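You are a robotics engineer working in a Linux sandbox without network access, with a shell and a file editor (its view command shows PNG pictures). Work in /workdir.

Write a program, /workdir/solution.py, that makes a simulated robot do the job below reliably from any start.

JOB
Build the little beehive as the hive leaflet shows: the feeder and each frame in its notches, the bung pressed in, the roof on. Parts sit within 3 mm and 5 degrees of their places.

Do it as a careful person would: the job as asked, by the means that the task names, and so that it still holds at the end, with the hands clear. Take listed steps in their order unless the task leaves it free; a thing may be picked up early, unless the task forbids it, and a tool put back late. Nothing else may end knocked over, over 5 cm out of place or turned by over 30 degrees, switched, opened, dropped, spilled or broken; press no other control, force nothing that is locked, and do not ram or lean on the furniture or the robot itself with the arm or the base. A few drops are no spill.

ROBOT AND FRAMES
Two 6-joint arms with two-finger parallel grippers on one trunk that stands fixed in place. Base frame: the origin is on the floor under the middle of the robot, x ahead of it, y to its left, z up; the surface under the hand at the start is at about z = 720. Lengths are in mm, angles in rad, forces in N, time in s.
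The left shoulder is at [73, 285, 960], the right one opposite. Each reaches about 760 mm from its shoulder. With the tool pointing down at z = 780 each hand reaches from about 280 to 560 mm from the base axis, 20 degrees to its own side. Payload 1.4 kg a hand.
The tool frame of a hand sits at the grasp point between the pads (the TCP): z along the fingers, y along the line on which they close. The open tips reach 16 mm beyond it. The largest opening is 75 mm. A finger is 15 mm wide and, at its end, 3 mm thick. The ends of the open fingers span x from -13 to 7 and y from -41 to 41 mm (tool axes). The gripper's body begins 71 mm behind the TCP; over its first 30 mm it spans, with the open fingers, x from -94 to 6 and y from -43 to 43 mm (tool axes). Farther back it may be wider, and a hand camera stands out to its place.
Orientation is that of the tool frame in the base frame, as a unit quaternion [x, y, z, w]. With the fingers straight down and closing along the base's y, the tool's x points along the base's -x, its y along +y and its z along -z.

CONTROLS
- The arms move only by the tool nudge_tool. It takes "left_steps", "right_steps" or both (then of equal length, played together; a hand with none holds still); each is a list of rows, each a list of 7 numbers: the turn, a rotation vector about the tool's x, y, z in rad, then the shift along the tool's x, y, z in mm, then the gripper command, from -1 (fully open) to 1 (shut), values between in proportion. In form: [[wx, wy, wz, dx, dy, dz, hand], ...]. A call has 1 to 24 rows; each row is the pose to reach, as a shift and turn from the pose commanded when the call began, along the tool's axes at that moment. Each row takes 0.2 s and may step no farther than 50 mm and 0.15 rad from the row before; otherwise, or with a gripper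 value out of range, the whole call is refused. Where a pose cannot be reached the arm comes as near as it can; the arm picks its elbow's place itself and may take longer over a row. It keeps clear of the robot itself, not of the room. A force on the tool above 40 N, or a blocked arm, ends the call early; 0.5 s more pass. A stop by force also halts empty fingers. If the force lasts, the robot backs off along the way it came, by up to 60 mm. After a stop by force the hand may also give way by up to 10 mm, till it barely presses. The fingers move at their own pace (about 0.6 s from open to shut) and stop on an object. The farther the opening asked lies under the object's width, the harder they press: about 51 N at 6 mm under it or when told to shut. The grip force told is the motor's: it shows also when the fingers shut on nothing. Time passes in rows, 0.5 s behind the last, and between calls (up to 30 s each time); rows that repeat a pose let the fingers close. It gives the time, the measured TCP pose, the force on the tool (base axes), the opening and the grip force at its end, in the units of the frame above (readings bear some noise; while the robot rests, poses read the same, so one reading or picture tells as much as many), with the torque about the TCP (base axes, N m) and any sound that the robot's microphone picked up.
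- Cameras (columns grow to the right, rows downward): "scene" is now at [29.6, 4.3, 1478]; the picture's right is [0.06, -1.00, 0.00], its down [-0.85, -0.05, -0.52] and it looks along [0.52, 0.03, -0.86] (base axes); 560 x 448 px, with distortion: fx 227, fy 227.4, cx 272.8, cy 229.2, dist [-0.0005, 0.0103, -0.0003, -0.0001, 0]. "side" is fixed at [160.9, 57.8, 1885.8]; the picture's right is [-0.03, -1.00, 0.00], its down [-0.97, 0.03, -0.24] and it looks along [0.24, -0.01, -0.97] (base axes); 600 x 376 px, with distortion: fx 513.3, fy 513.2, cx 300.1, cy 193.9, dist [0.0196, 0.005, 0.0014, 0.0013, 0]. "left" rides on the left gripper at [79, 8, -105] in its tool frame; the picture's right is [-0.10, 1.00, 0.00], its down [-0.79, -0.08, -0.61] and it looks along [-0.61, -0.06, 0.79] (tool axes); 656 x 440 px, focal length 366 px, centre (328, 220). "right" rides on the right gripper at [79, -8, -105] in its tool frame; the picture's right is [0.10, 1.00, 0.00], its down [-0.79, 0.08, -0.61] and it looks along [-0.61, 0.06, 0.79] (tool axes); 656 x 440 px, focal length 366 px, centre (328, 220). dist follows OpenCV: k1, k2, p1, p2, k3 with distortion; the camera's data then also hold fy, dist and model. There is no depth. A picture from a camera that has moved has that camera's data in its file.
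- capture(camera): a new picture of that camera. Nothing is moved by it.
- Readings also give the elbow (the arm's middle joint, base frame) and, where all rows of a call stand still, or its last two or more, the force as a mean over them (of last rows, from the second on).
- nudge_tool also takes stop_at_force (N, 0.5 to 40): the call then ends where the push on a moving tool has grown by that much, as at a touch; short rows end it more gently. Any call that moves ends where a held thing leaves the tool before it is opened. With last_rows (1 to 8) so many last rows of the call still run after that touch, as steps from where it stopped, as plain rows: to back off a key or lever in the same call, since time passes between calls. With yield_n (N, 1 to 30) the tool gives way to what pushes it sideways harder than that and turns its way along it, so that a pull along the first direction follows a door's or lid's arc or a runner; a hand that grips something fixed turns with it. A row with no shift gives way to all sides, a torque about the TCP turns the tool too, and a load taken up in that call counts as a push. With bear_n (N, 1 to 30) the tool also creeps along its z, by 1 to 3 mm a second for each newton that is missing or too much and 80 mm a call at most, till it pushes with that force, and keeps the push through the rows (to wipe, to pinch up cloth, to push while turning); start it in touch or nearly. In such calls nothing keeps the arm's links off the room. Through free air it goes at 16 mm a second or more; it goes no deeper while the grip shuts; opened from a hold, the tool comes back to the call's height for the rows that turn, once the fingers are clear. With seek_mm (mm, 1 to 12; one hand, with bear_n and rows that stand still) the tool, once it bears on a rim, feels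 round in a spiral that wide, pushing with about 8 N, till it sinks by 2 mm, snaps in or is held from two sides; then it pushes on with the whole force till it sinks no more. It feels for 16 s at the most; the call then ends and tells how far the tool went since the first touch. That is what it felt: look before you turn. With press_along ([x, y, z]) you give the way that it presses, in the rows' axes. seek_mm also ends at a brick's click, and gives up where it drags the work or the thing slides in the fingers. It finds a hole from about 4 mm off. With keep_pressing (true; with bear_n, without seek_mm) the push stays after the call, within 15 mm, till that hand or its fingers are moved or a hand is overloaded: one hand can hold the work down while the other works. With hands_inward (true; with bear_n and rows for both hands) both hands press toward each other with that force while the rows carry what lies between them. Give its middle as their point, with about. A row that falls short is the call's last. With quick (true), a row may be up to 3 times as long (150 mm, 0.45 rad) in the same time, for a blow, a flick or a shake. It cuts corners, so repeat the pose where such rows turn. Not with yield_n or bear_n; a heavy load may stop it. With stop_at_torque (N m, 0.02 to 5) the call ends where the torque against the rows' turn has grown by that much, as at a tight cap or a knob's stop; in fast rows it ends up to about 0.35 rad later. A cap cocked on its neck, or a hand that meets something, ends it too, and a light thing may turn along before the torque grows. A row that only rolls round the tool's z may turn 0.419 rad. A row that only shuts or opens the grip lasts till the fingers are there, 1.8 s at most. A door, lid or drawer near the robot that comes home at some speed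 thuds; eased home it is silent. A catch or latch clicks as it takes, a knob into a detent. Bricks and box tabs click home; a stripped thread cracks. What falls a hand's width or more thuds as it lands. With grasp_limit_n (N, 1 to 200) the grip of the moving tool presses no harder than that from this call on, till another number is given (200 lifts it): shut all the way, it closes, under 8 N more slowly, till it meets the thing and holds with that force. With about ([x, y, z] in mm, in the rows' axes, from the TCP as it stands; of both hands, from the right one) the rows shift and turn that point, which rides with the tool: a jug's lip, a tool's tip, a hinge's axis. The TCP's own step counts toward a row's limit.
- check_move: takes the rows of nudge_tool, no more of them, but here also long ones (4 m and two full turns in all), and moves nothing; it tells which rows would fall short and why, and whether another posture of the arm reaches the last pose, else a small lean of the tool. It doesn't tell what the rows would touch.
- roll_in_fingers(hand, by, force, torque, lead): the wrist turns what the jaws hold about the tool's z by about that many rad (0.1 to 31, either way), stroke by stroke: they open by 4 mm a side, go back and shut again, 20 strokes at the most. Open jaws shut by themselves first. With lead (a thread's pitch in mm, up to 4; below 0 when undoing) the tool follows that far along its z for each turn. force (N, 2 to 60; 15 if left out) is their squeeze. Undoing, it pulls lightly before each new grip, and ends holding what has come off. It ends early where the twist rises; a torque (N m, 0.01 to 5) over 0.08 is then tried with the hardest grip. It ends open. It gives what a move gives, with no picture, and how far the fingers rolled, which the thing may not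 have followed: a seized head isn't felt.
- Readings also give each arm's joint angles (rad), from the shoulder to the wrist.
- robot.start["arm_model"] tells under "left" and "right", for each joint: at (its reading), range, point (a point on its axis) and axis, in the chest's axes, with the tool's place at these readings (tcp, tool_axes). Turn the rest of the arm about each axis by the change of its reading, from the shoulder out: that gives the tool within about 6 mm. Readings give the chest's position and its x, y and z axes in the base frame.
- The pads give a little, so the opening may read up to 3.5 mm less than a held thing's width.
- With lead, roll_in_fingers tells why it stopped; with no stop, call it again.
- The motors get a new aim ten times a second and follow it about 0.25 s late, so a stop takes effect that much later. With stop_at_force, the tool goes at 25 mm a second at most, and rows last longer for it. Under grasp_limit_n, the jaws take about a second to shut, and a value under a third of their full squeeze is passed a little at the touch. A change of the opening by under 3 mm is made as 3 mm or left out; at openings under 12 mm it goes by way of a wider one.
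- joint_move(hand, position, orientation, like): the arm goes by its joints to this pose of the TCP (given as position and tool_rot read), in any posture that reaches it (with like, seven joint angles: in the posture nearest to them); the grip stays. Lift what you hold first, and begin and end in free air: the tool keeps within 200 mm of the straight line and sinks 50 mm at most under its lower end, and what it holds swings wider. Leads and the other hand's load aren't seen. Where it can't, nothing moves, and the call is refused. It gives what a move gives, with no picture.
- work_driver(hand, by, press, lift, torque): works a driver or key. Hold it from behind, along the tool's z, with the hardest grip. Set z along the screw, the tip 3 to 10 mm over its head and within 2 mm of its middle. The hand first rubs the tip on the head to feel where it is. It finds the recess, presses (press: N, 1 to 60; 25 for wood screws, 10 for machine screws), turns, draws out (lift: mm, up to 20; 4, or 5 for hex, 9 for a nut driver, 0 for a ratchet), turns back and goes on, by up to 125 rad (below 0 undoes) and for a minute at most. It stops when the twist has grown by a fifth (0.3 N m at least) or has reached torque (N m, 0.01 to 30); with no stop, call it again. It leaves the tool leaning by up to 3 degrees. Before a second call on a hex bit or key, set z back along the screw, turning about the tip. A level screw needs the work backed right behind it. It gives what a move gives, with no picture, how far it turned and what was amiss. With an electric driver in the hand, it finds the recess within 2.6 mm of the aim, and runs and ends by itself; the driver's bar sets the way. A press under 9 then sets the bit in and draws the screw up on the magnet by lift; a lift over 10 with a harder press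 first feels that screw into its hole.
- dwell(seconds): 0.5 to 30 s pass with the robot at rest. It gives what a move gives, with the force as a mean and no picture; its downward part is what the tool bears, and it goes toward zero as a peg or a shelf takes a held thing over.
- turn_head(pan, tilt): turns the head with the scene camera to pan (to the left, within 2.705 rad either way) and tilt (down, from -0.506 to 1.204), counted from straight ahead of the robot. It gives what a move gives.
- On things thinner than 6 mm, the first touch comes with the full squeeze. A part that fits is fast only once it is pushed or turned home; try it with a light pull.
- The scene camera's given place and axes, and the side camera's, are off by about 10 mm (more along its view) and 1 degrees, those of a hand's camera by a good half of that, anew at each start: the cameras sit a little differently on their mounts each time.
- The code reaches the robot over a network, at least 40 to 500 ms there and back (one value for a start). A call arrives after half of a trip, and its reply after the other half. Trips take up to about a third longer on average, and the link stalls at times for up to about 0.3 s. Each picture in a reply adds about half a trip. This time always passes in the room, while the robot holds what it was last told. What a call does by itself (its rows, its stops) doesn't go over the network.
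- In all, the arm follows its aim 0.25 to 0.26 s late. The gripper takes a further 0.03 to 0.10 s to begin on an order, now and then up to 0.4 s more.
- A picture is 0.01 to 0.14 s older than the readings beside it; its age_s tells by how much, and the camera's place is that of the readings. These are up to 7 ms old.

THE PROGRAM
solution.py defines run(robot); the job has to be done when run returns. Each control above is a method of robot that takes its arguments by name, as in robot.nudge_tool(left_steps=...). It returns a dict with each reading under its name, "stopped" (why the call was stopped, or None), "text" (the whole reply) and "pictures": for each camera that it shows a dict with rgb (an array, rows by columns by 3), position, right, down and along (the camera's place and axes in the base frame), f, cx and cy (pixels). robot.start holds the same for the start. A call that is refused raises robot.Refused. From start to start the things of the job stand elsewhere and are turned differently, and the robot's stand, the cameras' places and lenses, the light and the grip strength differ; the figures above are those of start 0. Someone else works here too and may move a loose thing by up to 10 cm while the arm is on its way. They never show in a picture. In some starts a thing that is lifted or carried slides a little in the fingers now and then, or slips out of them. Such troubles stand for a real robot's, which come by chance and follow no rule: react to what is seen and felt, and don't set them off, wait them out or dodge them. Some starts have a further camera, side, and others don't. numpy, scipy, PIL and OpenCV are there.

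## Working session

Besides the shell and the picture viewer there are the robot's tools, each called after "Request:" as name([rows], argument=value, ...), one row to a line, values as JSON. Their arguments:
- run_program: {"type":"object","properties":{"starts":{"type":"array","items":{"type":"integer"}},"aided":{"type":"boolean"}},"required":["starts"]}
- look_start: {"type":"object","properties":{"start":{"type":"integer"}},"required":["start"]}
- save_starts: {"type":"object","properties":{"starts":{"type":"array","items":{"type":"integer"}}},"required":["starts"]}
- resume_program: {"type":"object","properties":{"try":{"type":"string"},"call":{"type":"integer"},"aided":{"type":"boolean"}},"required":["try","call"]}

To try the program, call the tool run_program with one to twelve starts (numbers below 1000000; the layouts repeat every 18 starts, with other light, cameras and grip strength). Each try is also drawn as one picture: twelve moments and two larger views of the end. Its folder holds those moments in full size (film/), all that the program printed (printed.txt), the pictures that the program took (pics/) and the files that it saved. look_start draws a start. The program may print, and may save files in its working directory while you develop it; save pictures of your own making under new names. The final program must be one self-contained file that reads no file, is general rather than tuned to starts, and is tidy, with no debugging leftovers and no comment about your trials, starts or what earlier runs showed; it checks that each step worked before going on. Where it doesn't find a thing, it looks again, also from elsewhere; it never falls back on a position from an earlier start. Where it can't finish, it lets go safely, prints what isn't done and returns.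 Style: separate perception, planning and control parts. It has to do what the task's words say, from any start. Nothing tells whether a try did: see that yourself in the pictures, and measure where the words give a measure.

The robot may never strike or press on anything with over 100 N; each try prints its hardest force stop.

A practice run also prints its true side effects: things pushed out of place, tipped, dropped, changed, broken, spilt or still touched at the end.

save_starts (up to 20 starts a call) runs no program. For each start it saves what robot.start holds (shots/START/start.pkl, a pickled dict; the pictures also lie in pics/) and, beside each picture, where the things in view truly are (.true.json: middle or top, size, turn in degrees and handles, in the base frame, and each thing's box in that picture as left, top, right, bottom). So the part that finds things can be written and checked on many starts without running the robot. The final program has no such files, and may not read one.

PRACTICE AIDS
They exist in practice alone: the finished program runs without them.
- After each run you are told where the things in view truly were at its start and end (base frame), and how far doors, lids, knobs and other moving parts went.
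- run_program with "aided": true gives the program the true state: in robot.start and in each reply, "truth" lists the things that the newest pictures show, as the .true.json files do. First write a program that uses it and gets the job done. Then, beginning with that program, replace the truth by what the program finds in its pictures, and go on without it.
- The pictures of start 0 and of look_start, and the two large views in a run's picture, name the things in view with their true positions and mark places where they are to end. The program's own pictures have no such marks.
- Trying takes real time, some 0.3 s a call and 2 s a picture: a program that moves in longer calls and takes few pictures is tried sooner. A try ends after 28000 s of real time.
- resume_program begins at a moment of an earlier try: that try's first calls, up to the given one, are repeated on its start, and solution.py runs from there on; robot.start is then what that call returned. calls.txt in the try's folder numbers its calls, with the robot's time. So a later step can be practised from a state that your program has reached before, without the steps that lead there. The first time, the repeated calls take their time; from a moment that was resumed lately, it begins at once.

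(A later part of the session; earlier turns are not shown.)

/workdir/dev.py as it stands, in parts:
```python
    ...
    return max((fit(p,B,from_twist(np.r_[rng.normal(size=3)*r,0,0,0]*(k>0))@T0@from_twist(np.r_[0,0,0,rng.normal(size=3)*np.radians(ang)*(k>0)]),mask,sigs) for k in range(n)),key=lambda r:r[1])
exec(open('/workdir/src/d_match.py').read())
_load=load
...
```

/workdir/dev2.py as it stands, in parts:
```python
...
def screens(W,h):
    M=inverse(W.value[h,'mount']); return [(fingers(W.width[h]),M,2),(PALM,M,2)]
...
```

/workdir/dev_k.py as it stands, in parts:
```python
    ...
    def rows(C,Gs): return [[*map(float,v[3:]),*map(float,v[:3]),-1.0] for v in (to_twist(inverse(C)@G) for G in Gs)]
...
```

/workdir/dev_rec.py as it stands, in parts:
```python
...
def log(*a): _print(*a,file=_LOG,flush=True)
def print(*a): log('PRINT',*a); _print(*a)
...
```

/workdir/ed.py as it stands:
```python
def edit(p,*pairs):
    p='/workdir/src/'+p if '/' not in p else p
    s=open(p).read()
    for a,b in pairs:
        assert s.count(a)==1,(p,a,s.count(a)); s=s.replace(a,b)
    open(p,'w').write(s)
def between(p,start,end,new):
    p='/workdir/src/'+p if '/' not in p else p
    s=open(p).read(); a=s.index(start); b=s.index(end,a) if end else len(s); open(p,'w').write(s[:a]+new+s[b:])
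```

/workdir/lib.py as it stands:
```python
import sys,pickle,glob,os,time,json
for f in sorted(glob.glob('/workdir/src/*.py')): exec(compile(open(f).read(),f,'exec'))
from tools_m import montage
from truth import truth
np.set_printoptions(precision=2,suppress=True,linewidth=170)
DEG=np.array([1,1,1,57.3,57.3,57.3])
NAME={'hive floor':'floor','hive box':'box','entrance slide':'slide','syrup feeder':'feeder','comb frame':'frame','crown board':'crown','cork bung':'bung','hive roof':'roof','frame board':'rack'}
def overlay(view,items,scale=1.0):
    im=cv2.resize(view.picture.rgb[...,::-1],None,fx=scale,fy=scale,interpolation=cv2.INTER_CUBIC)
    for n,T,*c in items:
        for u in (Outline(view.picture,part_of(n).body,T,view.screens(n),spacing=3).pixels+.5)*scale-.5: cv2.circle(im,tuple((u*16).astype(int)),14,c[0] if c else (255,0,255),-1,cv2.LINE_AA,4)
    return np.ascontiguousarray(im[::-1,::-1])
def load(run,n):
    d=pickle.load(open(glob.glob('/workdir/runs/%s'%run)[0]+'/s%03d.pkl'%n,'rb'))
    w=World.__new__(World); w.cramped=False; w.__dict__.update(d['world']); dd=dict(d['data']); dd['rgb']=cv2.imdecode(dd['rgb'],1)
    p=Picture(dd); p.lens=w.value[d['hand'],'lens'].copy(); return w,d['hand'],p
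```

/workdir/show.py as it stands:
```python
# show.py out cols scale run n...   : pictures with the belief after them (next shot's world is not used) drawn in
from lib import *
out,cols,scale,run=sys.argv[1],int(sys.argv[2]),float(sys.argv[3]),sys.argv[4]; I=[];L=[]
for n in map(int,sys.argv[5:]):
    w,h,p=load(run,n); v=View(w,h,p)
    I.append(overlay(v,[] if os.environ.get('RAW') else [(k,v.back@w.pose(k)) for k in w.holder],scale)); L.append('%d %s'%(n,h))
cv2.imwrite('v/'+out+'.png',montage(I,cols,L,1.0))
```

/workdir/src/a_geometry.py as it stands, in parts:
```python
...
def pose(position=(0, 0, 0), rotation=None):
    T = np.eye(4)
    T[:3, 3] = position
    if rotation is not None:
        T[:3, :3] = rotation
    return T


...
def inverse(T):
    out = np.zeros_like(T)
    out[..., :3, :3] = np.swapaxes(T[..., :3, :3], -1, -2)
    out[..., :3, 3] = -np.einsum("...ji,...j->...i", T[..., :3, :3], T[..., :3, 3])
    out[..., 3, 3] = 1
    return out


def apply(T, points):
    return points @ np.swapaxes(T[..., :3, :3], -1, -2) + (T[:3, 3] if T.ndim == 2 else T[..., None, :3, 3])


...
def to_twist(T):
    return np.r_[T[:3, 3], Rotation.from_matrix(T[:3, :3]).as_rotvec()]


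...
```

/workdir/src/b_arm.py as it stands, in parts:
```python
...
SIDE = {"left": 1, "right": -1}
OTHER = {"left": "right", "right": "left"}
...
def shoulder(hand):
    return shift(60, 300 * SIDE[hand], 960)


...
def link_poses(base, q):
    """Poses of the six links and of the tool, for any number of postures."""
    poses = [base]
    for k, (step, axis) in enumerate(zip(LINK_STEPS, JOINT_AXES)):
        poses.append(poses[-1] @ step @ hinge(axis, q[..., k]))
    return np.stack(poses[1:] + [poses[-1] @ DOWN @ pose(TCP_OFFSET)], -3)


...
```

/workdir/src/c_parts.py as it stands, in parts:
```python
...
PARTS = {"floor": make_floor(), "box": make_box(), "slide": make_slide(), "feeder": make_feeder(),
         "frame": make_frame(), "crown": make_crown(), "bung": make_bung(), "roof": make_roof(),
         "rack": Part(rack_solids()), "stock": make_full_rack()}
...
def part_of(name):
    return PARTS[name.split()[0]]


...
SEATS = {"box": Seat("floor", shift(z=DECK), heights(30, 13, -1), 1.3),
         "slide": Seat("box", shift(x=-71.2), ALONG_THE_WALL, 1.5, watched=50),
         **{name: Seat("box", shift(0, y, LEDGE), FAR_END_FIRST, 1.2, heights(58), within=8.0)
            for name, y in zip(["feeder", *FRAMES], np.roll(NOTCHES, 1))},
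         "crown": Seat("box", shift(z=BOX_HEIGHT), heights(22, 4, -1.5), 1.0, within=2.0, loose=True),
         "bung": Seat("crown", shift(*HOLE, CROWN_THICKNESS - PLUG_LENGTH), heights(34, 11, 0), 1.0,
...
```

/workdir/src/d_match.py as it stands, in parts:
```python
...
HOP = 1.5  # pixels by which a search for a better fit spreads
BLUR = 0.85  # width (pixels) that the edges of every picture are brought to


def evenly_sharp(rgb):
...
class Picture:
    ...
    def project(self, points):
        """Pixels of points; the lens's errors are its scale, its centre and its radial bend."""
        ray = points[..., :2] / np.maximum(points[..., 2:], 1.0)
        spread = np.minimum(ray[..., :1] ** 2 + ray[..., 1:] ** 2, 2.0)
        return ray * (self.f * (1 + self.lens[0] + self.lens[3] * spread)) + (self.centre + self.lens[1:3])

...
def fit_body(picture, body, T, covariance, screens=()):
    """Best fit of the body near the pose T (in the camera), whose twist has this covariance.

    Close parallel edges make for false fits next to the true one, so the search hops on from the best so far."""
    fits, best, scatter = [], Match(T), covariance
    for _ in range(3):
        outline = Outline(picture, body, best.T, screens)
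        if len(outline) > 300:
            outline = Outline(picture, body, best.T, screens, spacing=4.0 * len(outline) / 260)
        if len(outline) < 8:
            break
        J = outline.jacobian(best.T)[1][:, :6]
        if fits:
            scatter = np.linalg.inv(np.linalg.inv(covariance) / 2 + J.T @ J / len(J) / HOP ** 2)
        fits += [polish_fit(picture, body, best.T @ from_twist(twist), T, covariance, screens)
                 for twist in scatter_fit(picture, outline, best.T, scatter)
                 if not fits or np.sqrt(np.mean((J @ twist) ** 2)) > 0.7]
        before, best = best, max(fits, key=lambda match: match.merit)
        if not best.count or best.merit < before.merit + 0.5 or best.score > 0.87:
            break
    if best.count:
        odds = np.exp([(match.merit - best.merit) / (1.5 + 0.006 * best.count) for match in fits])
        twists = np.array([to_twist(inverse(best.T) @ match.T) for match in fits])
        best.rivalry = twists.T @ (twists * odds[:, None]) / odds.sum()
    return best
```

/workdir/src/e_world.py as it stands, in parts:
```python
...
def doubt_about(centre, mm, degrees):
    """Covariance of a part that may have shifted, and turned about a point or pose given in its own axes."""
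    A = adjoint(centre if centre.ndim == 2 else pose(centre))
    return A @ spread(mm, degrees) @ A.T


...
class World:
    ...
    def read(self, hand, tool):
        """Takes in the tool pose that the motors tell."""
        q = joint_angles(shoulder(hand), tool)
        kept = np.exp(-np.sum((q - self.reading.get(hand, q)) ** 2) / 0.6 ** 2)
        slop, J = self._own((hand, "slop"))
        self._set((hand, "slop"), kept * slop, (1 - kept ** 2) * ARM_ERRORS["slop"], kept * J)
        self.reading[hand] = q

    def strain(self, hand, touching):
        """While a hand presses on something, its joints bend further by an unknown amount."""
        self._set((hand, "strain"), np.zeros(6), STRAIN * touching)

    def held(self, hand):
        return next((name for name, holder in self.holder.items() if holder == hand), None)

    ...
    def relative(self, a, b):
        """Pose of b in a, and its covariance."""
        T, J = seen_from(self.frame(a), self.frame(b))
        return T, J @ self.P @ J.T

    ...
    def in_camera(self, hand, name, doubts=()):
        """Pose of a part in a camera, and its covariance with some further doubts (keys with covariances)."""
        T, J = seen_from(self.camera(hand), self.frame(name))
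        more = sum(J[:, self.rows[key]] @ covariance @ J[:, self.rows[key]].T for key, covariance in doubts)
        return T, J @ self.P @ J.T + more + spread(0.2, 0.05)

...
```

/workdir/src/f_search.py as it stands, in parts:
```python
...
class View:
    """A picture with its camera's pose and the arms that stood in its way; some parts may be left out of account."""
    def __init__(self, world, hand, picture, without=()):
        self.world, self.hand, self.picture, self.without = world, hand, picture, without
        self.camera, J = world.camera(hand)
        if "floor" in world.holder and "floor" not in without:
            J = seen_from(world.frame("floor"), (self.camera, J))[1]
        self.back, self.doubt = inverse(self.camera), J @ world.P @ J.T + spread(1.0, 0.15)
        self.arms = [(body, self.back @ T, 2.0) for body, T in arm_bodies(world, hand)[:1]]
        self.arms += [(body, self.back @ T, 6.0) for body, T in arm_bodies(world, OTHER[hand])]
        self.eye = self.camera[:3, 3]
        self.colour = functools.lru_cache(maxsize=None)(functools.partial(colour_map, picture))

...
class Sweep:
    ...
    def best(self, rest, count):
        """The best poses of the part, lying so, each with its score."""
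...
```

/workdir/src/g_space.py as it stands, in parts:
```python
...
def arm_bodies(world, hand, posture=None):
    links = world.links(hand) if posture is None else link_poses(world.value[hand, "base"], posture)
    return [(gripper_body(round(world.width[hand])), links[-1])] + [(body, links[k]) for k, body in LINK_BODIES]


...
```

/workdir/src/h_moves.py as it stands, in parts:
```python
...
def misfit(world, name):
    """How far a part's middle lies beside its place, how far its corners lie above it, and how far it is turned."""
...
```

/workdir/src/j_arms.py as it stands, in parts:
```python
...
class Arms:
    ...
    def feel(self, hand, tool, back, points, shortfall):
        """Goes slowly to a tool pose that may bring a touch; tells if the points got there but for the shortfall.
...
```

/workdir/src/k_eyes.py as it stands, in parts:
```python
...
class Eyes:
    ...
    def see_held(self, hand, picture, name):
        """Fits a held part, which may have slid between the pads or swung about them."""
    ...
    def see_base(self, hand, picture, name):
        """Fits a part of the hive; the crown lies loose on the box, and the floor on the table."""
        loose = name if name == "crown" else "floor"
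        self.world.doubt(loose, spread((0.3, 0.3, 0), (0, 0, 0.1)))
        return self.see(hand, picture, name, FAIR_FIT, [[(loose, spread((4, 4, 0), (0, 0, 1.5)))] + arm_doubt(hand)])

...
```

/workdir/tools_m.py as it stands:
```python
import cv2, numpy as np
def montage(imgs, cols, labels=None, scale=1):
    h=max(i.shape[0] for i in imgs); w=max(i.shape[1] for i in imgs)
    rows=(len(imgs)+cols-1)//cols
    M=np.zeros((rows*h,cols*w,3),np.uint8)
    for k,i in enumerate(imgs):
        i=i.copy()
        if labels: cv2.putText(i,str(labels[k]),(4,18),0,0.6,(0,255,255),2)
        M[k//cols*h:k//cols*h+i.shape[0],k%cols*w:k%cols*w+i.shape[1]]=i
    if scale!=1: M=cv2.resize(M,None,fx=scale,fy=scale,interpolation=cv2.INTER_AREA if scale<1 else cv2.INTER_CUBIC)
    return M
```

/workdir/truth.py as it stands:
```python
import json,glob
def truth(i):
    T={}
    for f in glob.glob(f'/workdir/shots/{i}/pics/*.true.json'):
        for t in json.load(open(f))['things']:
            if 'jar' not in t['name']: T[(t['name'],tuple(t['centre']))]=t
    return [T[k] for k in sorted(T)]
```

```bash
cd /workdir; export OMP_NUM_THREADS=1 OPENBLAS_NUM_THREADS=1; python show.py out 3 0.9 034_start112 215 216 217 221 224 227; grep "^\(63[1-9]\|66[2-9]\|68[3-9]\|69[0-7]\) " runs/034_start112/trace.txt | cut -c1-130
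```

```text
631 l 1 t1155.3 [653.7 428.7 780.6] lead [-0.  -0.4 -2.1] [-0.1  0.  -0.1] F [-5.8  0.3  0.7] w 0.0 45.6 
632 l 3 t1156.6 [655.8 429.6 774.9] lead [-1.6  0.  -9.4] [-0.3  0.5 -0.2] F [0.9 1.2 1.4] w 0.0 45.5 
633 l 2 t1157.7 [655.9 428.9 774.8] lead [-14.5  -2.7 -21.2] [-0.7  3.8 -0. ] F [7.2 2.5 0.4] w 0.0 45.1 
634 l 6 t1159.5 [653.3 428.2 772.6] lead [-50.2 -11.2 -62.4] [-2.6 11.8 -0.1] F [-9.4 -1.5 10.8] w 0.0 45.0 
635 l 2 t1160.6 [648.8 430.3 772.7] lead [-57.8 -12.5 -58.3] [-3.2 13.7 -0.2] F [2.2 1.1 8.1] w 0.0 45.1 
636 l 3 t1161.9 [635.3 427.8 773. ] lead [-63.3 -12.9 -53.9] [-3.6 15.   0. ] F [6.6 1.1 5.9] w 0.0 44.6 
637 l 2 t1163.0 [620.5 422.9 774.1] lead [-62.9  -7.6 -51. ] [-2.7 14.3  0. ] F [ 4.8 -0.4  5.7] w 0.0 45.1 
638 l 3 t1164.8 [615.  423.5 777.5] lead [0. 0. 0.] [0. 0. 0.] F [1.  0.2 0.6] w 0.0 46.1 STOP
639 l 2 t1165.9 [593.9 419.  791. ] lead [ 6.3 -1.2  5.5] [ 0.2 -1.8 -0.4] F [ 4.3  0.8 -1.7] w 0.0 45.5 
662 l 1 t1215.5 [697.  421.  768.5] lead [ -9.9  -0.1 -18.1] [-0.4  3.  -0.5] F [10.6  2.1  0.6] w 0.0 45.8 
663 l 4 t1217.0 [698.4 422.6 766.4] lead [-14.9  -0.7 -31. ] [-0.8  4.4 -0.3] F [-0.8  0.   4.2] w 0.0 44.9 
664 l 2 t1218.1 [697.6 422.3 766. ] lead [-27.1  -4.  -41.1] [-1.5  7.5 -0.2] F [ 4.3 -0.3  4. ] w 0.0 46.0 
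665 l 2 t1219.2 [698.1 422.5 766. ] lead [-17.3  -2.1 -27.8] [-0.9  4.9 -0.1] F [-0.9 -0.4  3. ] w 0.0 45.5 
666 l 4 t1220.7 [678.9 423.  771.3] lead [-24.9  -2.6 -29. ] [-1.1  6.3 -0.2] F [11.3  2.6 -0.1] w 0.0 45.2 
667 l 3 t1222.0 [665.2 421.2 776. ] lead [-31.4  -4.3 -36. ] [-1.4  8.1  0.3] F [7.9 1.3 1.8] w 0.0 45.1 
668 l 3 t1223.3 [649.2 420.2 777.4] lead [-36.5  -2.7 -45.2] [-1.6  9.3  0.2] F [ 5.2 -0.4  5. ] w 0.0 45.6 
669 l 3 t1225.0 [653.2 420.7 783. ] lead [0. 0. 0.] [0. 0. 0.] F [ 1.4  0.  -0.2] w 0.0 45.6 STOP
683 l 1 t1254.7 [662.2 422.  775.9] lead [10.4  2.7 15. ] [ 0.8 -3.6 -0.2] F [-4.4 -0.6 -0.2] w 0.0 40.3 
684 l 4 t1256.2 [664.2 423.5 771.8] lead [6.4 1.8 1.5] [ 0.4 -2.  -0.3] F [0.2 0.3 2.8] w 0.0 40.7 
685 l 2 t1257.2 [664.  423.9 771.9] lead [ -6.4  -0.7 -14.6] [-0.1  1.6  0.5] F [2.5 0.4 3.5] w 0.0 41.1 
686 l 2 t1258.3 [665.1 423.3 772.6] lead [ 1.2  0.9 -2.4] [-0.  -0.4  0.1] F [ 8.4  2.7 -0.7] w 0.0 41.3 
687 l 4 t1259.8 [642.  423.3 775.4] lead [-2.   1.2 -2.9] [-0.1 -0.3 -0.1] F [ 9.3  3.4 -1.4] w 0.0 41.4 
688 l 3 t1261.1 [627.8 423.5 775.2] lead [-3.9 -0.1 -5.1] [-0.2  0.8  0. ] F [6.9 0.7 0.3] w 0.0 41.2 
689 l 3 t1262.4 [617.2 422.7 775.7] lead [-8.7 -0.1 -8.7] [-0.5  1.7  0.2] F [4.7 0.5 1.8] w 0.0 41.3 
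690 l 3 t1263.7 [603.  421.7 776.8] lead [ -9.7  -1.6 -12.2] [-0.3  1.8  0.4] F [4.1 0.1 1.9] w 0.0 41.4 
691 l 2 t1264.7 [593.5 422.6 776.8] lead [-12.5  -1.8 -15.3] [-0.4  2.6  0.6] F [4.5 0.8 2. ] w 0.0 40.9 
692 l 3 t1266.0 [579.2 420.5 777.4] lead [-15.3  -2.5 -19.6] [-1.   3.5  0.4] F [6.5 1.6 1.9] w 0.0 41.3 
693 l 2 t1267.1 [568.9 420.3 777.6] lead [-18.4  -3.4 -23.2] [-1.3  4.2  0.4] F [6.  0.2 1.4] w 0.0 40.8 
694 l 2 t1268.2 [557.  421.1 777. ] lead [-21.6  -3.8 -26.3] [-1.2  5.1  0.6] F [ 0.8 -0.4  3.3] w 0.0 41.0 
695 l 1 t1269.0 [556.9 420.5 776.9] lead [-23.6  -5.3 -32.2] [-1.4  5.9  0.6] F [-0.3  0.7  7.8] w 0.0 40.9 
696 l 1 t1269.9 [556.5 421.6 777. ] lead [-23.7  -5.5 -33.4] [-1.4  6.   0.7] F [ 0.4 -0.5  5.7] w 0.0 40.8 
697 l 5 t1271.6 [558.4 421.9 777.9] lead [7.6 1.4 3.6] [ 0.5 -2.4  0.1] F [-1.1 -0.9 -1.3] w 0.0 40.9 
```

View /workdir/v/out.png

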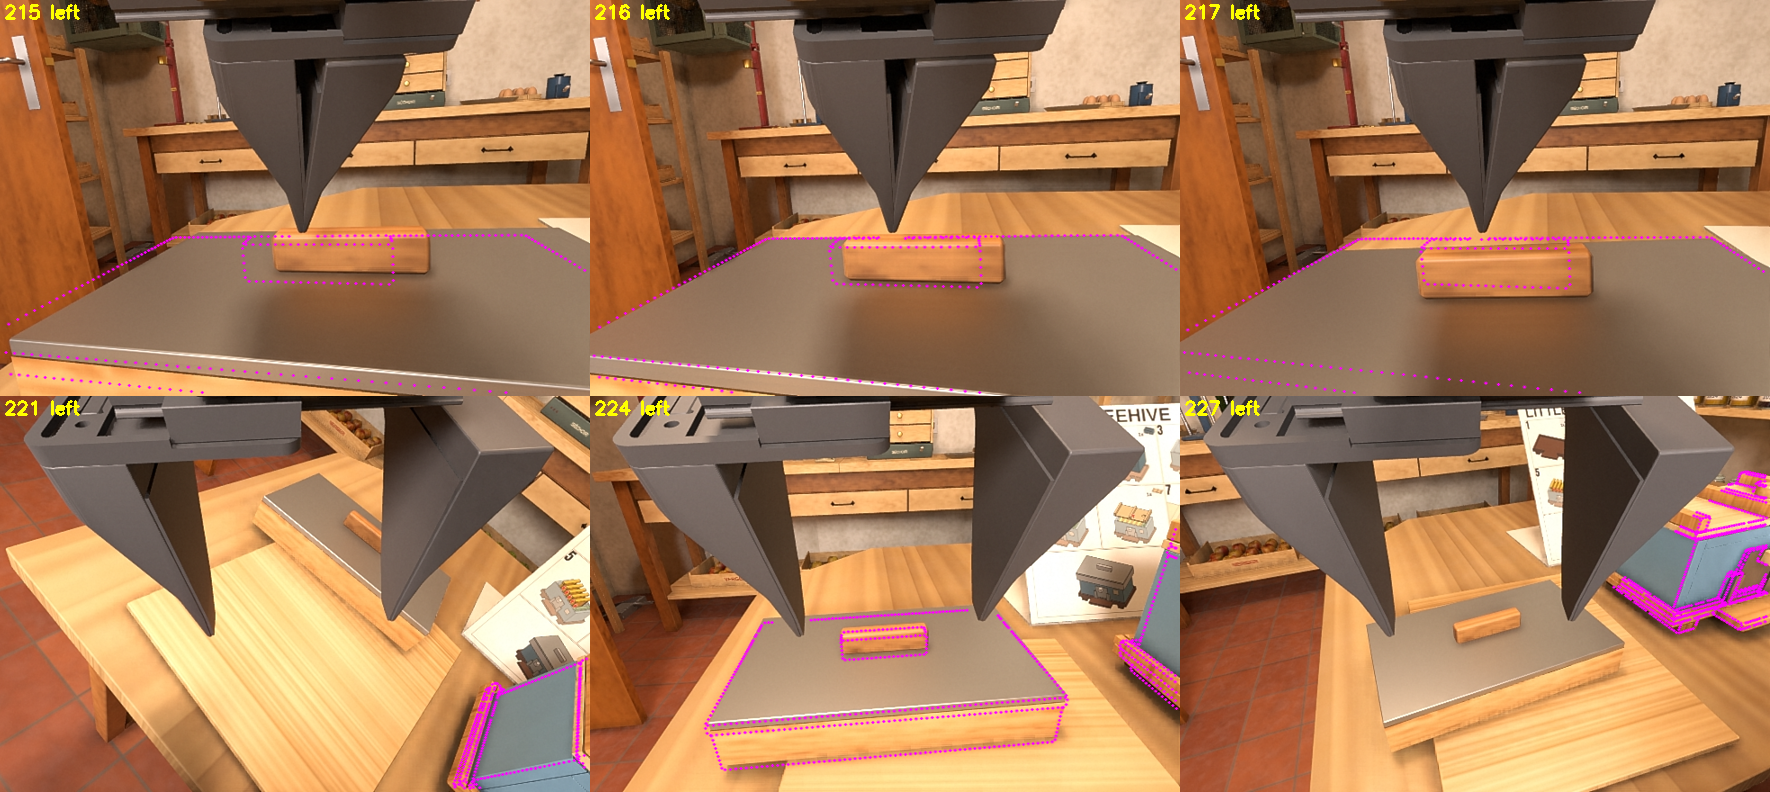

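```bash
cd /workdir; cat > replay.py <<'EOF'
# replay.py part run[,run..] : re-runs the filter over the shots taken while a part was held (first hold), prints its place on its base
from lib import *
import re
if os.environ.get('PRE'): exec(open(os.environ['PRE']).read())
name=sys.argv[1]; seat=SEATS[name]
for run in sys.argv[2].split(','):
    d=glob.glob('/workdir/runs/'+run)[0]; shots=[]; feel={}; cur=None
    for l in open(d+'/log.txt'):
        m=re.match(r'shot (\d+)',l)
        if m: cur=int(m[1])
        m=re.match(r'  misfit %s \[(.*?)\] sd \[.*?\] \[(.*)\]'%name,l)
        if m and cur not in feel: feel[cur]=m[2]
    w=None; out=[]
    for n in range(1,cur+1):
        s=pickle.load(open(d+'/s%03d.pkl'%n,'rb'))['world']
        hand=s['holder'].get(name)
        if hand not in SIDE:
            if w: break
            continue
        v,h,p=load(run,n)
        if w is None: w=v; E=Eyes(None,w)
        else:
            for k in SIDE:
                w.read(k,link_poses(shoulder(k),v.reading[k])[-1]); w.width[k]=v.width[k]; w.load[k]=v.load[k]
                if h==hand: w.strain(k,v.P[v.rows[k,'strain'],v.rows[k,'strain']].trace()>1e-9)
        p.lens=w.value[h,'lens'].copy(); near=misfit(w,name)[0]<30
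        if near: E.see_base(h,p,seat.base)
        r=E.see_held(h,p,name); T,C=w.relative(seat.base,name)
        touching=v.P[v.rows[hand,'strain'],v.rows[hand,'strain']].trace()>1e-9
        if os.environ.get('V'): print(n,h,r,(inverse(seat.place)@T)[:3,3].round(1),np.sqrt(np.diag(C))[:3].round(1),'T'*int(touching))
        if n in feel and touching: out.append('%s was %s'%((inverse(seat.place)@T)[:3,3].round(1),(np.array(feel[n].split(),float)-seat.place[:3,3]).round(1)))
    print(run,*out,sep='\n    ',flush=True)
EOF
export OMP_NUM_THREADS=1 OPENBLAS_NUM_THREADS=1; time python replay.py bung 034_start112; ls runs | tail -32 | tr '\n' ' '
```

```text
034_start112
    [0.9 1.3 2.8] was [1.2 2.1 2.5]
    [-0.3  0.4  5.6] was [-0.1  0.9  5.2]
    [1.5 0.3 5.1] was [1.5 0.5 5.1]
    [ 1.3 -0.1  5. ] was [1.3 0.1 4.9]
    [0.3 1.8 3.8] was [0.3 1.8 3.8]
    [ 0.4 -0.4  5.5] was [ 0.3 -0.5  5.6]
    [ 1.8 -0.8  5.2] was [ 1.8 -0.8  5. ]
    [-0.6 -1.1  6.1] was [-0.6 -0.9  5.8]
    [-0.  -0.3  0.9] was [-0.  -0.2  0.9]
028_start40 028_start46 028_start48 028_start49 028_start51 028_start53 029_start58 029_start60 029_start62 029_start66 029_start69 029_start71 030_start66 031_start100 031_start102 031_start105 031_start107 031_start94 031_start96 032_start13 033_start11 033_start13 033_start16 033_start31 033_start49 033_start6 034_start112 034_start115 034_start117 034_start120 034_start121 034_start122 
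real	0m50.434s
user	0m47.831s
sys	0m1.725s
```

```bash
cd /workdir; python - <<'EOF'
from ed import *
edit('d_match.py',
('''    if best.count:
        odds = np.exp([(match.merit - best.merit) / (1.5 + 0.006 * best.count) for match in fits])
        twists = np.array([to_twist(inverse(best.T) @ match.T) for match in fits])
        best.rivalry = twists.T @ (twists * odds[:, None]) / odds.sum()
''','''    if best.count:
        odds = np.exp([(match.merit - best.merit) / (1.5 + 0.006 * best.count) for match in fits])
        twists = np.array([to_twist(inverse(best.T) @ match.T) for match in fits])
        farther = np.r_[body.middle - inverse(best.T)[:3, 3], 0, 0, 0] * (SMALL / body.radius) ** 2
        best.rivalry = twists.T @ (twists * odds[:, None]) / odds.sum() + np.outer(farther, farther)
'''),
('''BLUR = 0.85  # width (pixels) that the edges of every picture are brought to
''','''BLUR = 0.85  # width (pixels) that the edges of every picture are brought to
SMALL = 4.0  # radius (mm) of a body whose size in a picture tells nothing of its distance
'''))
EOF
export OMP_NUM_THREADS=1 OPENBLAS_NUM_THREADS=1; V=1 python replay.py bung 034_start112
```

```text
156 right True [  29.  -378.2 -109.4] [2.5 2.  2.3] 
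157 right True [ 1.9 -3.3 36.3] [1.5 0.4 0.7] 
158 left True [ 1.1 -4.7 36.8] [0.6 0.5 0.5] 
159 right True [-1.4 -1.4  6.8] [1.  0.3 0.5] 
160 left None [-1.5 -1.4  6.8] [1.5 0.6 1.1] 
161 right True [ 0.  -0.   3.2] [1.5 0.4 0.7] T
162 left None [0.5 0.4 3.2] [1.9 0.6 1.2] T
163 right True [-1.4  1.   9.9] [1.6 0.4 0.8] 
164 left None [-1.   1.   9.9] [2.  0.6 1.3] 
165 right True [-0.7 -0.6  5.7] [1.8 0.4 0.8] T
166 left True [-0.3 -0.1  5.8] [0.7 0.5 0.7] T
167 right True [ 0.3 -0.7 12.9] [1.1 0.4 0.6] 
168 left True [ 0.6  0.1 12.4] [0.6 0.5 0.5] 
169 right True [1.6 0.2 5.1] [1.  0.4 0.5] T
170 left None [1.6 0.2 5.1] [1.6 0.6 1.1] T
171 right True [-0.2 -0.2 10.3] [1.4 0.4 0.7] 
172 left False [-0.1 -0.4 10.3] [1.8 0.6 1.2] 
173 right True [1.8 0.8 4.9] [1.7 0.4 0.7] T
174 left None [1.8 0.7 4.9] [2.1 0.6 1.2] T
175 right True [-0.5  1.8  7.8] [1.8 0.4 0.8] 
176 left True [-1.1  1.   6.9] [0.9 0.5 0.8] 
177 right True [0.5 2.  3.6] [1.2 0.4 0.5] T
178 left None [0.5 2.1 3.6] [1.7 0.6 1.1] T
179 right True [ 1.8  1.8 13.4] [1.6 0.4 0.7] 
180 left True [ 1.7  1.3 13.1] [0.7 0.5 0.6] 
181 right True [0.6 0.  5.2] [1.1 0.4 0.5] T
182 left True [ 0.3 -0.5  5.7] [0.7 0.5 0.6] T
183 right True [-0.4 -0.4 10.2] [1.1 0.4 0.5] 
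184 left True [-0.6 -0.6 10.9] [0.9 0.5 0.8] 
185 right True [ 1.7 -1.2  5.4] [1.2 0.4 0.5] T
186 left True [ 1.8 -0.9  5.2] [0.6 0.5 0.6] T
187 right True [ 0.4 -1.2  7.3] [1.1 0.4 0.4] 
188 left True [ 0.7 -0.6  6.2] [0.9 0.5 0.7] 
189 right True [-0.3 -0.4  5.2] [1.2 0.4 0.5] T
190 left True [-0.5 -0.9  5.8] [0.9 0.5 0.7] T
191 right True [ 0.9 -0.  37.2] [1.2 0.3 0.5] 
192 left True [ 0.3 -2.3 38. ] [0.7 0.4 0.4] 
193 right True [ 1.8 -1.2 12.3] [1.  0.3 0.4] 
194 left True [ 1.4 -2.3 12.3] [0.8 0.4 0.5] 
195 right True [ 0.2 -0.2  0.9] [1.2 0.4 0.4] T
196 left None [-0.  -0.2  0.9] [1.7 0.6 1.1] T
034_start112
    [0.5 0.4 3.2] was [1.2 2.1 2.5]
    [-0.3 -0.1  5.8] was [-0.1  0.9  5.2]
    [1.6 0.2 5.1] was [1.5 0.5 5.1]
    [1.8 0.7 4.9] was [1.3 0.1 4.9]
    [0.5 2.1 3.6] was [0.3 1.8 3.8]
    [ 0.3 -0.5  5.7] was [ 0.3 -0.5  5.6]
    [ 1.8 -0.9  5.2] was [ 1.8 -0.8  5. ]
    [-0.5 -0.9  5.8] was [-0.6 -0.9  5.8]
    [-0.  -0.2  0.9] was [-0.  -0.2  0.9]
```

```bash
cd /workdir; cat > zoom.py <<'EOF'
# zoom.py part run shots.. : close-ups; magenta belief before, green best fit with a wide doubt
from lib import *
name,run=sys.argv[1:3]; I=[];L=[]; S=5
for n in map(int,sys.argv[3:]):
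    w,h,p=load(run,n); v=View(w,h,p); Eyes(None,w).see_base(h,p,SEATS[name].base); v=View(w,h,p)
    T,C=w.in_camera(h,name,[(name,doubt_about(part_of(name).body.middle,4,4))]); m=fit_body(p,part_of(name).body,T,C,v.screens(name))
    im=overlay(v,[(name,T),(name,m.T,(0,255,0)),(SEATS[name].base,v.back@w.pose(SEATS[name].base),(255,255,0))],S); c=(p.size-p.project(apply(T,part_of(name).body.middle)))*S; x,y=c.astype(int); r=230 if h!=w.holder[name] else 300
    I.append(cv2.resize(im[max(y-r,0):y+r,max(x-r,0):x+r],(460,460))); L.append('%d %.2f n%d %s'%(n,m.score,m.count,to_twist(inverse(T)@m.T)[:3].round()))
cv2.imwrite('v/out.png',montage(I,4,L,1.0))
EOF
export OMP_NUM_THREADS=1 OPENBLAS_NUM_THREADS=1; python zoom.py bung 034_start112 158 162 164 166 182 194 196 165
```

```text
(no output)
```

View /workdir/v/out.png

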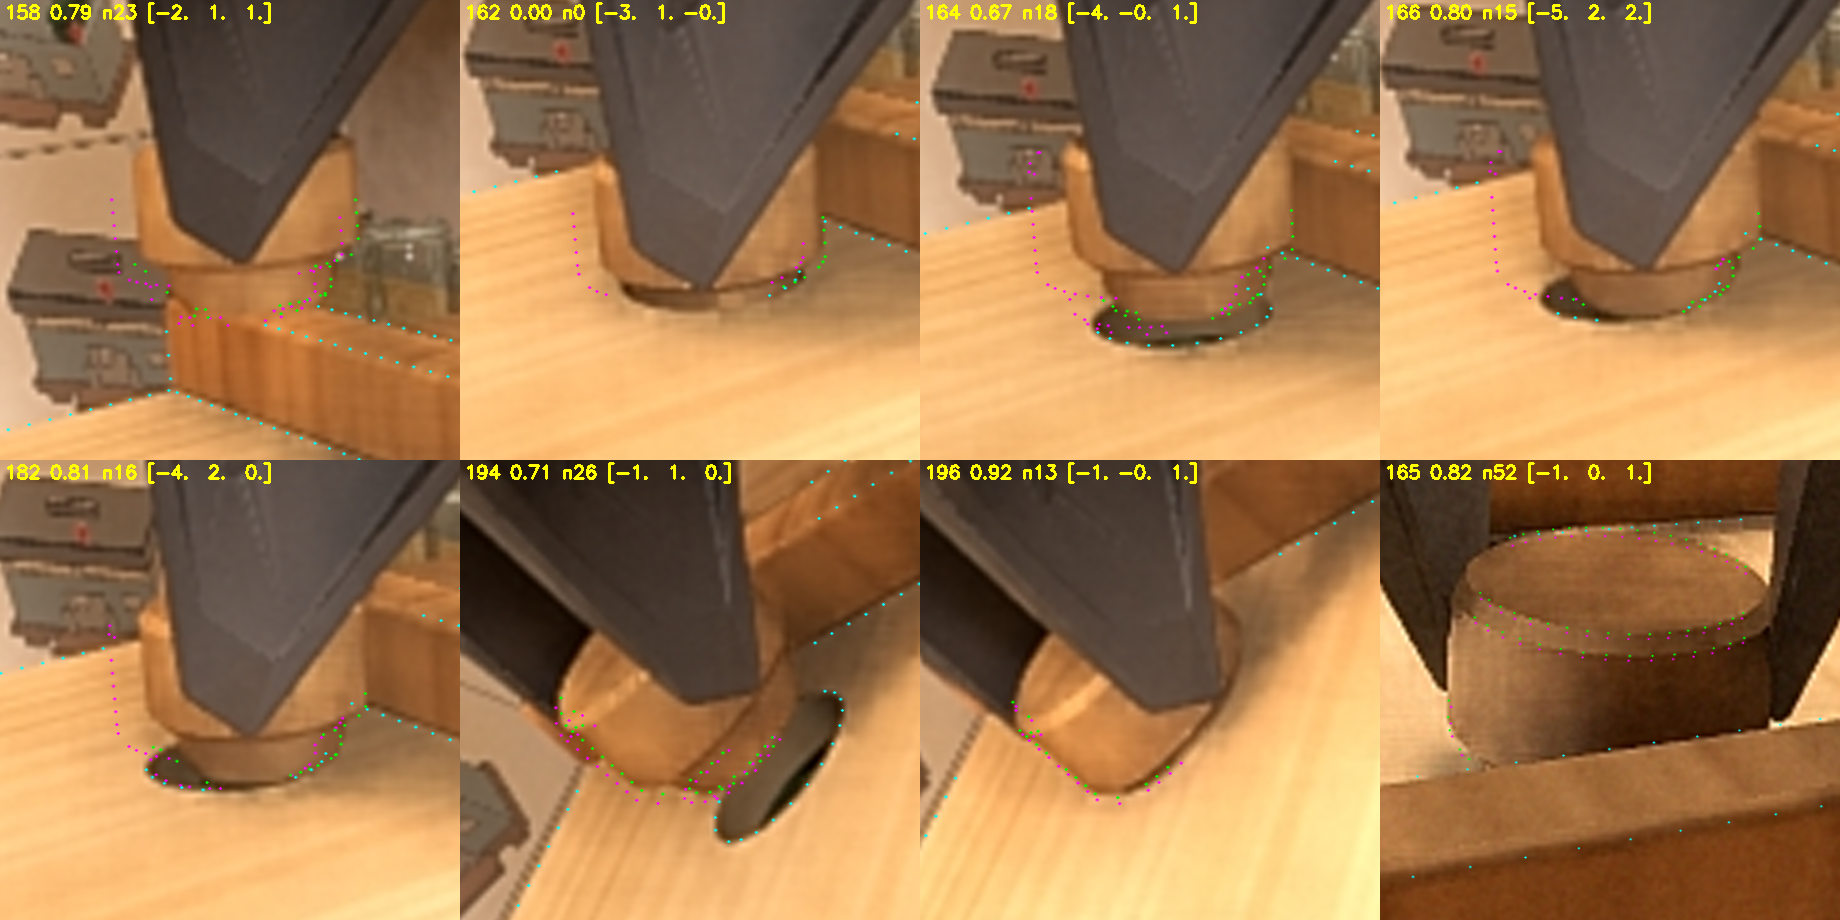

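```bash
cd /workdir; python - <<'EOF'
from ed import *
edit('f_search.py',
('''        self.arms += [(body, self.back @ T, 6.0) for body, T in arm_bodies(world, OTHER[hand])]
''','''        self.arms += [(body, self.back @ T, 6.0 if k or not world.held(OTHER[hand]) else 1.5)
                      for k, (body, T) in enumerate(arm_bodies(world, OTHER[hand]))]
'''))
EOF
export OMP_NUM_THREADS=1 OPENBLAS_NUM_THREADS=1; V=1 python replay.py bung 034_start112 | head -12;  python replay.py bung 034_start112,034_start115,034_start117,034_start120,034_start121,034_start122,031_start100,031_start102,031_start105,031_start107,031_start94,031_start96
```

```text
156 right True [  29.  -378.2 -109.4] [2.5 2.  2.3] 
157 right True [ 1.9 -3.3 36.3] [1.5 0.4 0.7] 
158 left True [ 0.8 -5.3 37. ] [0.5 0.5 0.4] 
159 right True [-1.7 -2.1  7.1] [1.  0.3 0.5] 
160 left True [-1.9 -2.2  6.7] [0.6 0.5 0.5] 
161 right True [-0.3 -0.7  3.5] [1.1 0.3 0.5] T
162 left True [-0.1 -0.8  3.8] [0.5 0.5 0.3] T
163 right True [-2.3 -1.6 10.6] [1.  0.3 0.5] 
164 left True [-1.5 -0.7 10.1] [0.6 0.5 0.4] 
165 right True [-1.3 -2.2  6.3] [1.  0.3 0.5] T
166 left True [-1.7 -3.2  6.2] [0.6 0.5 0.5] T
167 right True [-0.7 -3.3 13.9] [1.  0.3 0.5] 
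034_start112
    [-0.1 -0.8  3.8] was [1.2 2.1 2.5]
    [-1.7 -3.2  6.2] was [-0.1  0.9  5.2]
    [ 0.  -3.7  6.3] was [1.5 0.5 5.1]
    [ 0.3 -3.2  5.9] was [1.3 0.1 4.9]
    [-1.1 -2.2  5.7] was [0.3 1.8 3.8]
    [-0.8 -3.9  6.4] was [ 0.3 -0.5  5.6]
    [ 0.4 -4.6  6.1] was [ 1.8 -0.8  5. ]
    [-1.8 -4.3  6.4] was [-0.6 -0.9  5.8]
    [ 0.1 -0.4  1.3] was [-0.  -0.2  0.9]
034_start115
    [-0.7  0.6  0.5] was [-0.8  0.6  0.4]
034_start117
    [-0.6  1.1  2.2] was [-0.6  1.   2.1]
034_start120
    [-0.5  0.9 -0.5] was [-0.5  0.9 -0.5]
034_start121
    [-0.5 -0.7  1.5] was [ 0.5  1.8 -0.3]
034_start122
    [ 0.6 -0.7  0.8] was [ 0.5 -0.3  2.1]
031_start100
    [ 0.5 -0.4  5.1] was [ 0.3 -0.8  4.9]
    [-0.  -2.6  4.8] was [1.5 0.5 3.8]
    [-0.4 -3.9  6.3] was [ 1.  -1.1  4.8]
    [-0.2 -0.9  3.6] was [1.7 2.6 1.7]
    [0.3 0.1 1.2] was [ 2.2  3.6 -0.3]
    [ 0.3 -0.9  3.8] was [1.7 1.7 2.3]
031_start102
031_start105
    [-1.4  0.4 -0.1] was [-1.5  0.4 -0.2]
031_start107
    [2.3 0.  1.4] was [ 3.1 -1.   1.4]
    [ 2.  -1.1  3.3] was [ 2.4 -1.8  3.4]
    [1.2 0.9 0.9] was [ 2.1 -1.2  1. ]
031_start94
    [-0.8 -0.5  2. ] was [-0.4  1.5  0.7]
031_start96
```

```bash
cd /workdir; export OMP_NUM_THREADS=1 OPENBLAS_NUM_THREADS=1; for p in box feeder "frame 4" roof; do echo "== $p"; python replay.py "$p" 034_start115,034_start117,034_start122 | tr '\n' ' ' | sed 's/034_start/\n/g; s/  */ /g'; echo; done; python - <<'EOF'
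import pickle,numpy as np
from lib import *
T=pickle.load(open('v/truth18.pkl','rb'))
for n in ('crown','roof','bung','slide','feeder','box'):
    print(n,[tuple(int(x) for x in apply(inverse(P['floor'])@P[n],PARTS[n].body.middle)[:2]) for P in T])
EOF
```

```text
== box

115 [-0.8 -0.2 -0.6] was [-0.8 -0.2 -0.6] 
117 [-0.3 0.7 -0.2] was [-0.3 0.7 -0.1] 
122 [-0.4 -0.1 -0.4] was [-0.4 -0.1 -0.5] 
== feeder

115 [ 1.6 -0.6 0.6] was [ 1.6 -0.5 0.6] 
117 [ 2.8 -0.5 0.7] was [ 2.8 -0.4 0.7] 
122 [ 1.4 -0.6 1.2] was [ 1.4 -0.7 1.3] 
== frame 4

115 [ 0.5 -0.2 1.5] was [ 0.5 -0.2 1.5] 
117 [ 0.8 -0.4 0.6] was [ 0.8 -0.4 0.6] 
122 [ 0.9 -0.5 0.7] was [ 0.9 -0.5 0.7] 
== roof

115 [-0.8 -1.2 0.7] was [-0.2 -1.3 0.3] 
117 [-0.7 0.5 -1.3] was [-0.7 0.5 -1.3] 
122 [-1. 0.5 -1.9] was [-1.2 0.6 -2. ] 
crown [(75, -292), (55, -290), (66, -358), (80, -280), (39, -280), (151, -336), (91, -428), (55, -290), (78, -315), (71, -291), (71, -286), (55, -290), (83, -390), (112, -331), (70, -350), (82, -315), (66, -288), (69, -315)]
roof [(66, 334), (153, 397), (45, 329), (140, 370), (108, 377), (117, 374), (69, 333), (94, 428), (112, 403), (129, 387), (59, 339), (114, 408), (109, 344), (90, 393), (126, 375), (68, 395), (65, 320), (72, 326)]
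bung [(-195, -478), (-208, -493), (-200, -230), (-172, -514), (32, -459), (131, -185), (-76, -376), (-202, -397), (-184, -412), (-204, -327), (-202, -166), (-125, -489), (-204, -451), (23, -447), (-207, -246), (-82, -414), (-84, -365), (-214, -279)]
slide [(46, -495), (-101, -538), (-186, -441), (4, -461), (-219, -119), (-143, -523), (-210, -414), (-162, -547), (-176, -503), (-171, -485), (-80, -500), (-73, -427), (56, -185), (-34, -554), (1, -541), (-184, -356), (-129, -490), (-187, -527)]
feeder [(-85, -463), (-84, -453), (-106, -505), (-82, -349), (-122, -351), (25, -517), (74, -233), (31, -513), (-103, -368), (-48, -531), (-215, -429), (-181, -104), (-106, -360), (-213, -327), (-115, -542), (-94, -572), (-207, -277), (-225, -170)]
box [(-119, 345), (-114, 330), (-140, 311), (-109, 423), (-133, 327), (-121, 348), (-116, 348), (-127, 337), (-166, 377), (-105, 336), (-126, 327), (-141, 403), (-154, 332), (-151, 343), (-123, 333), (-138, 328), (-121, 332), (-89, 353)]
```

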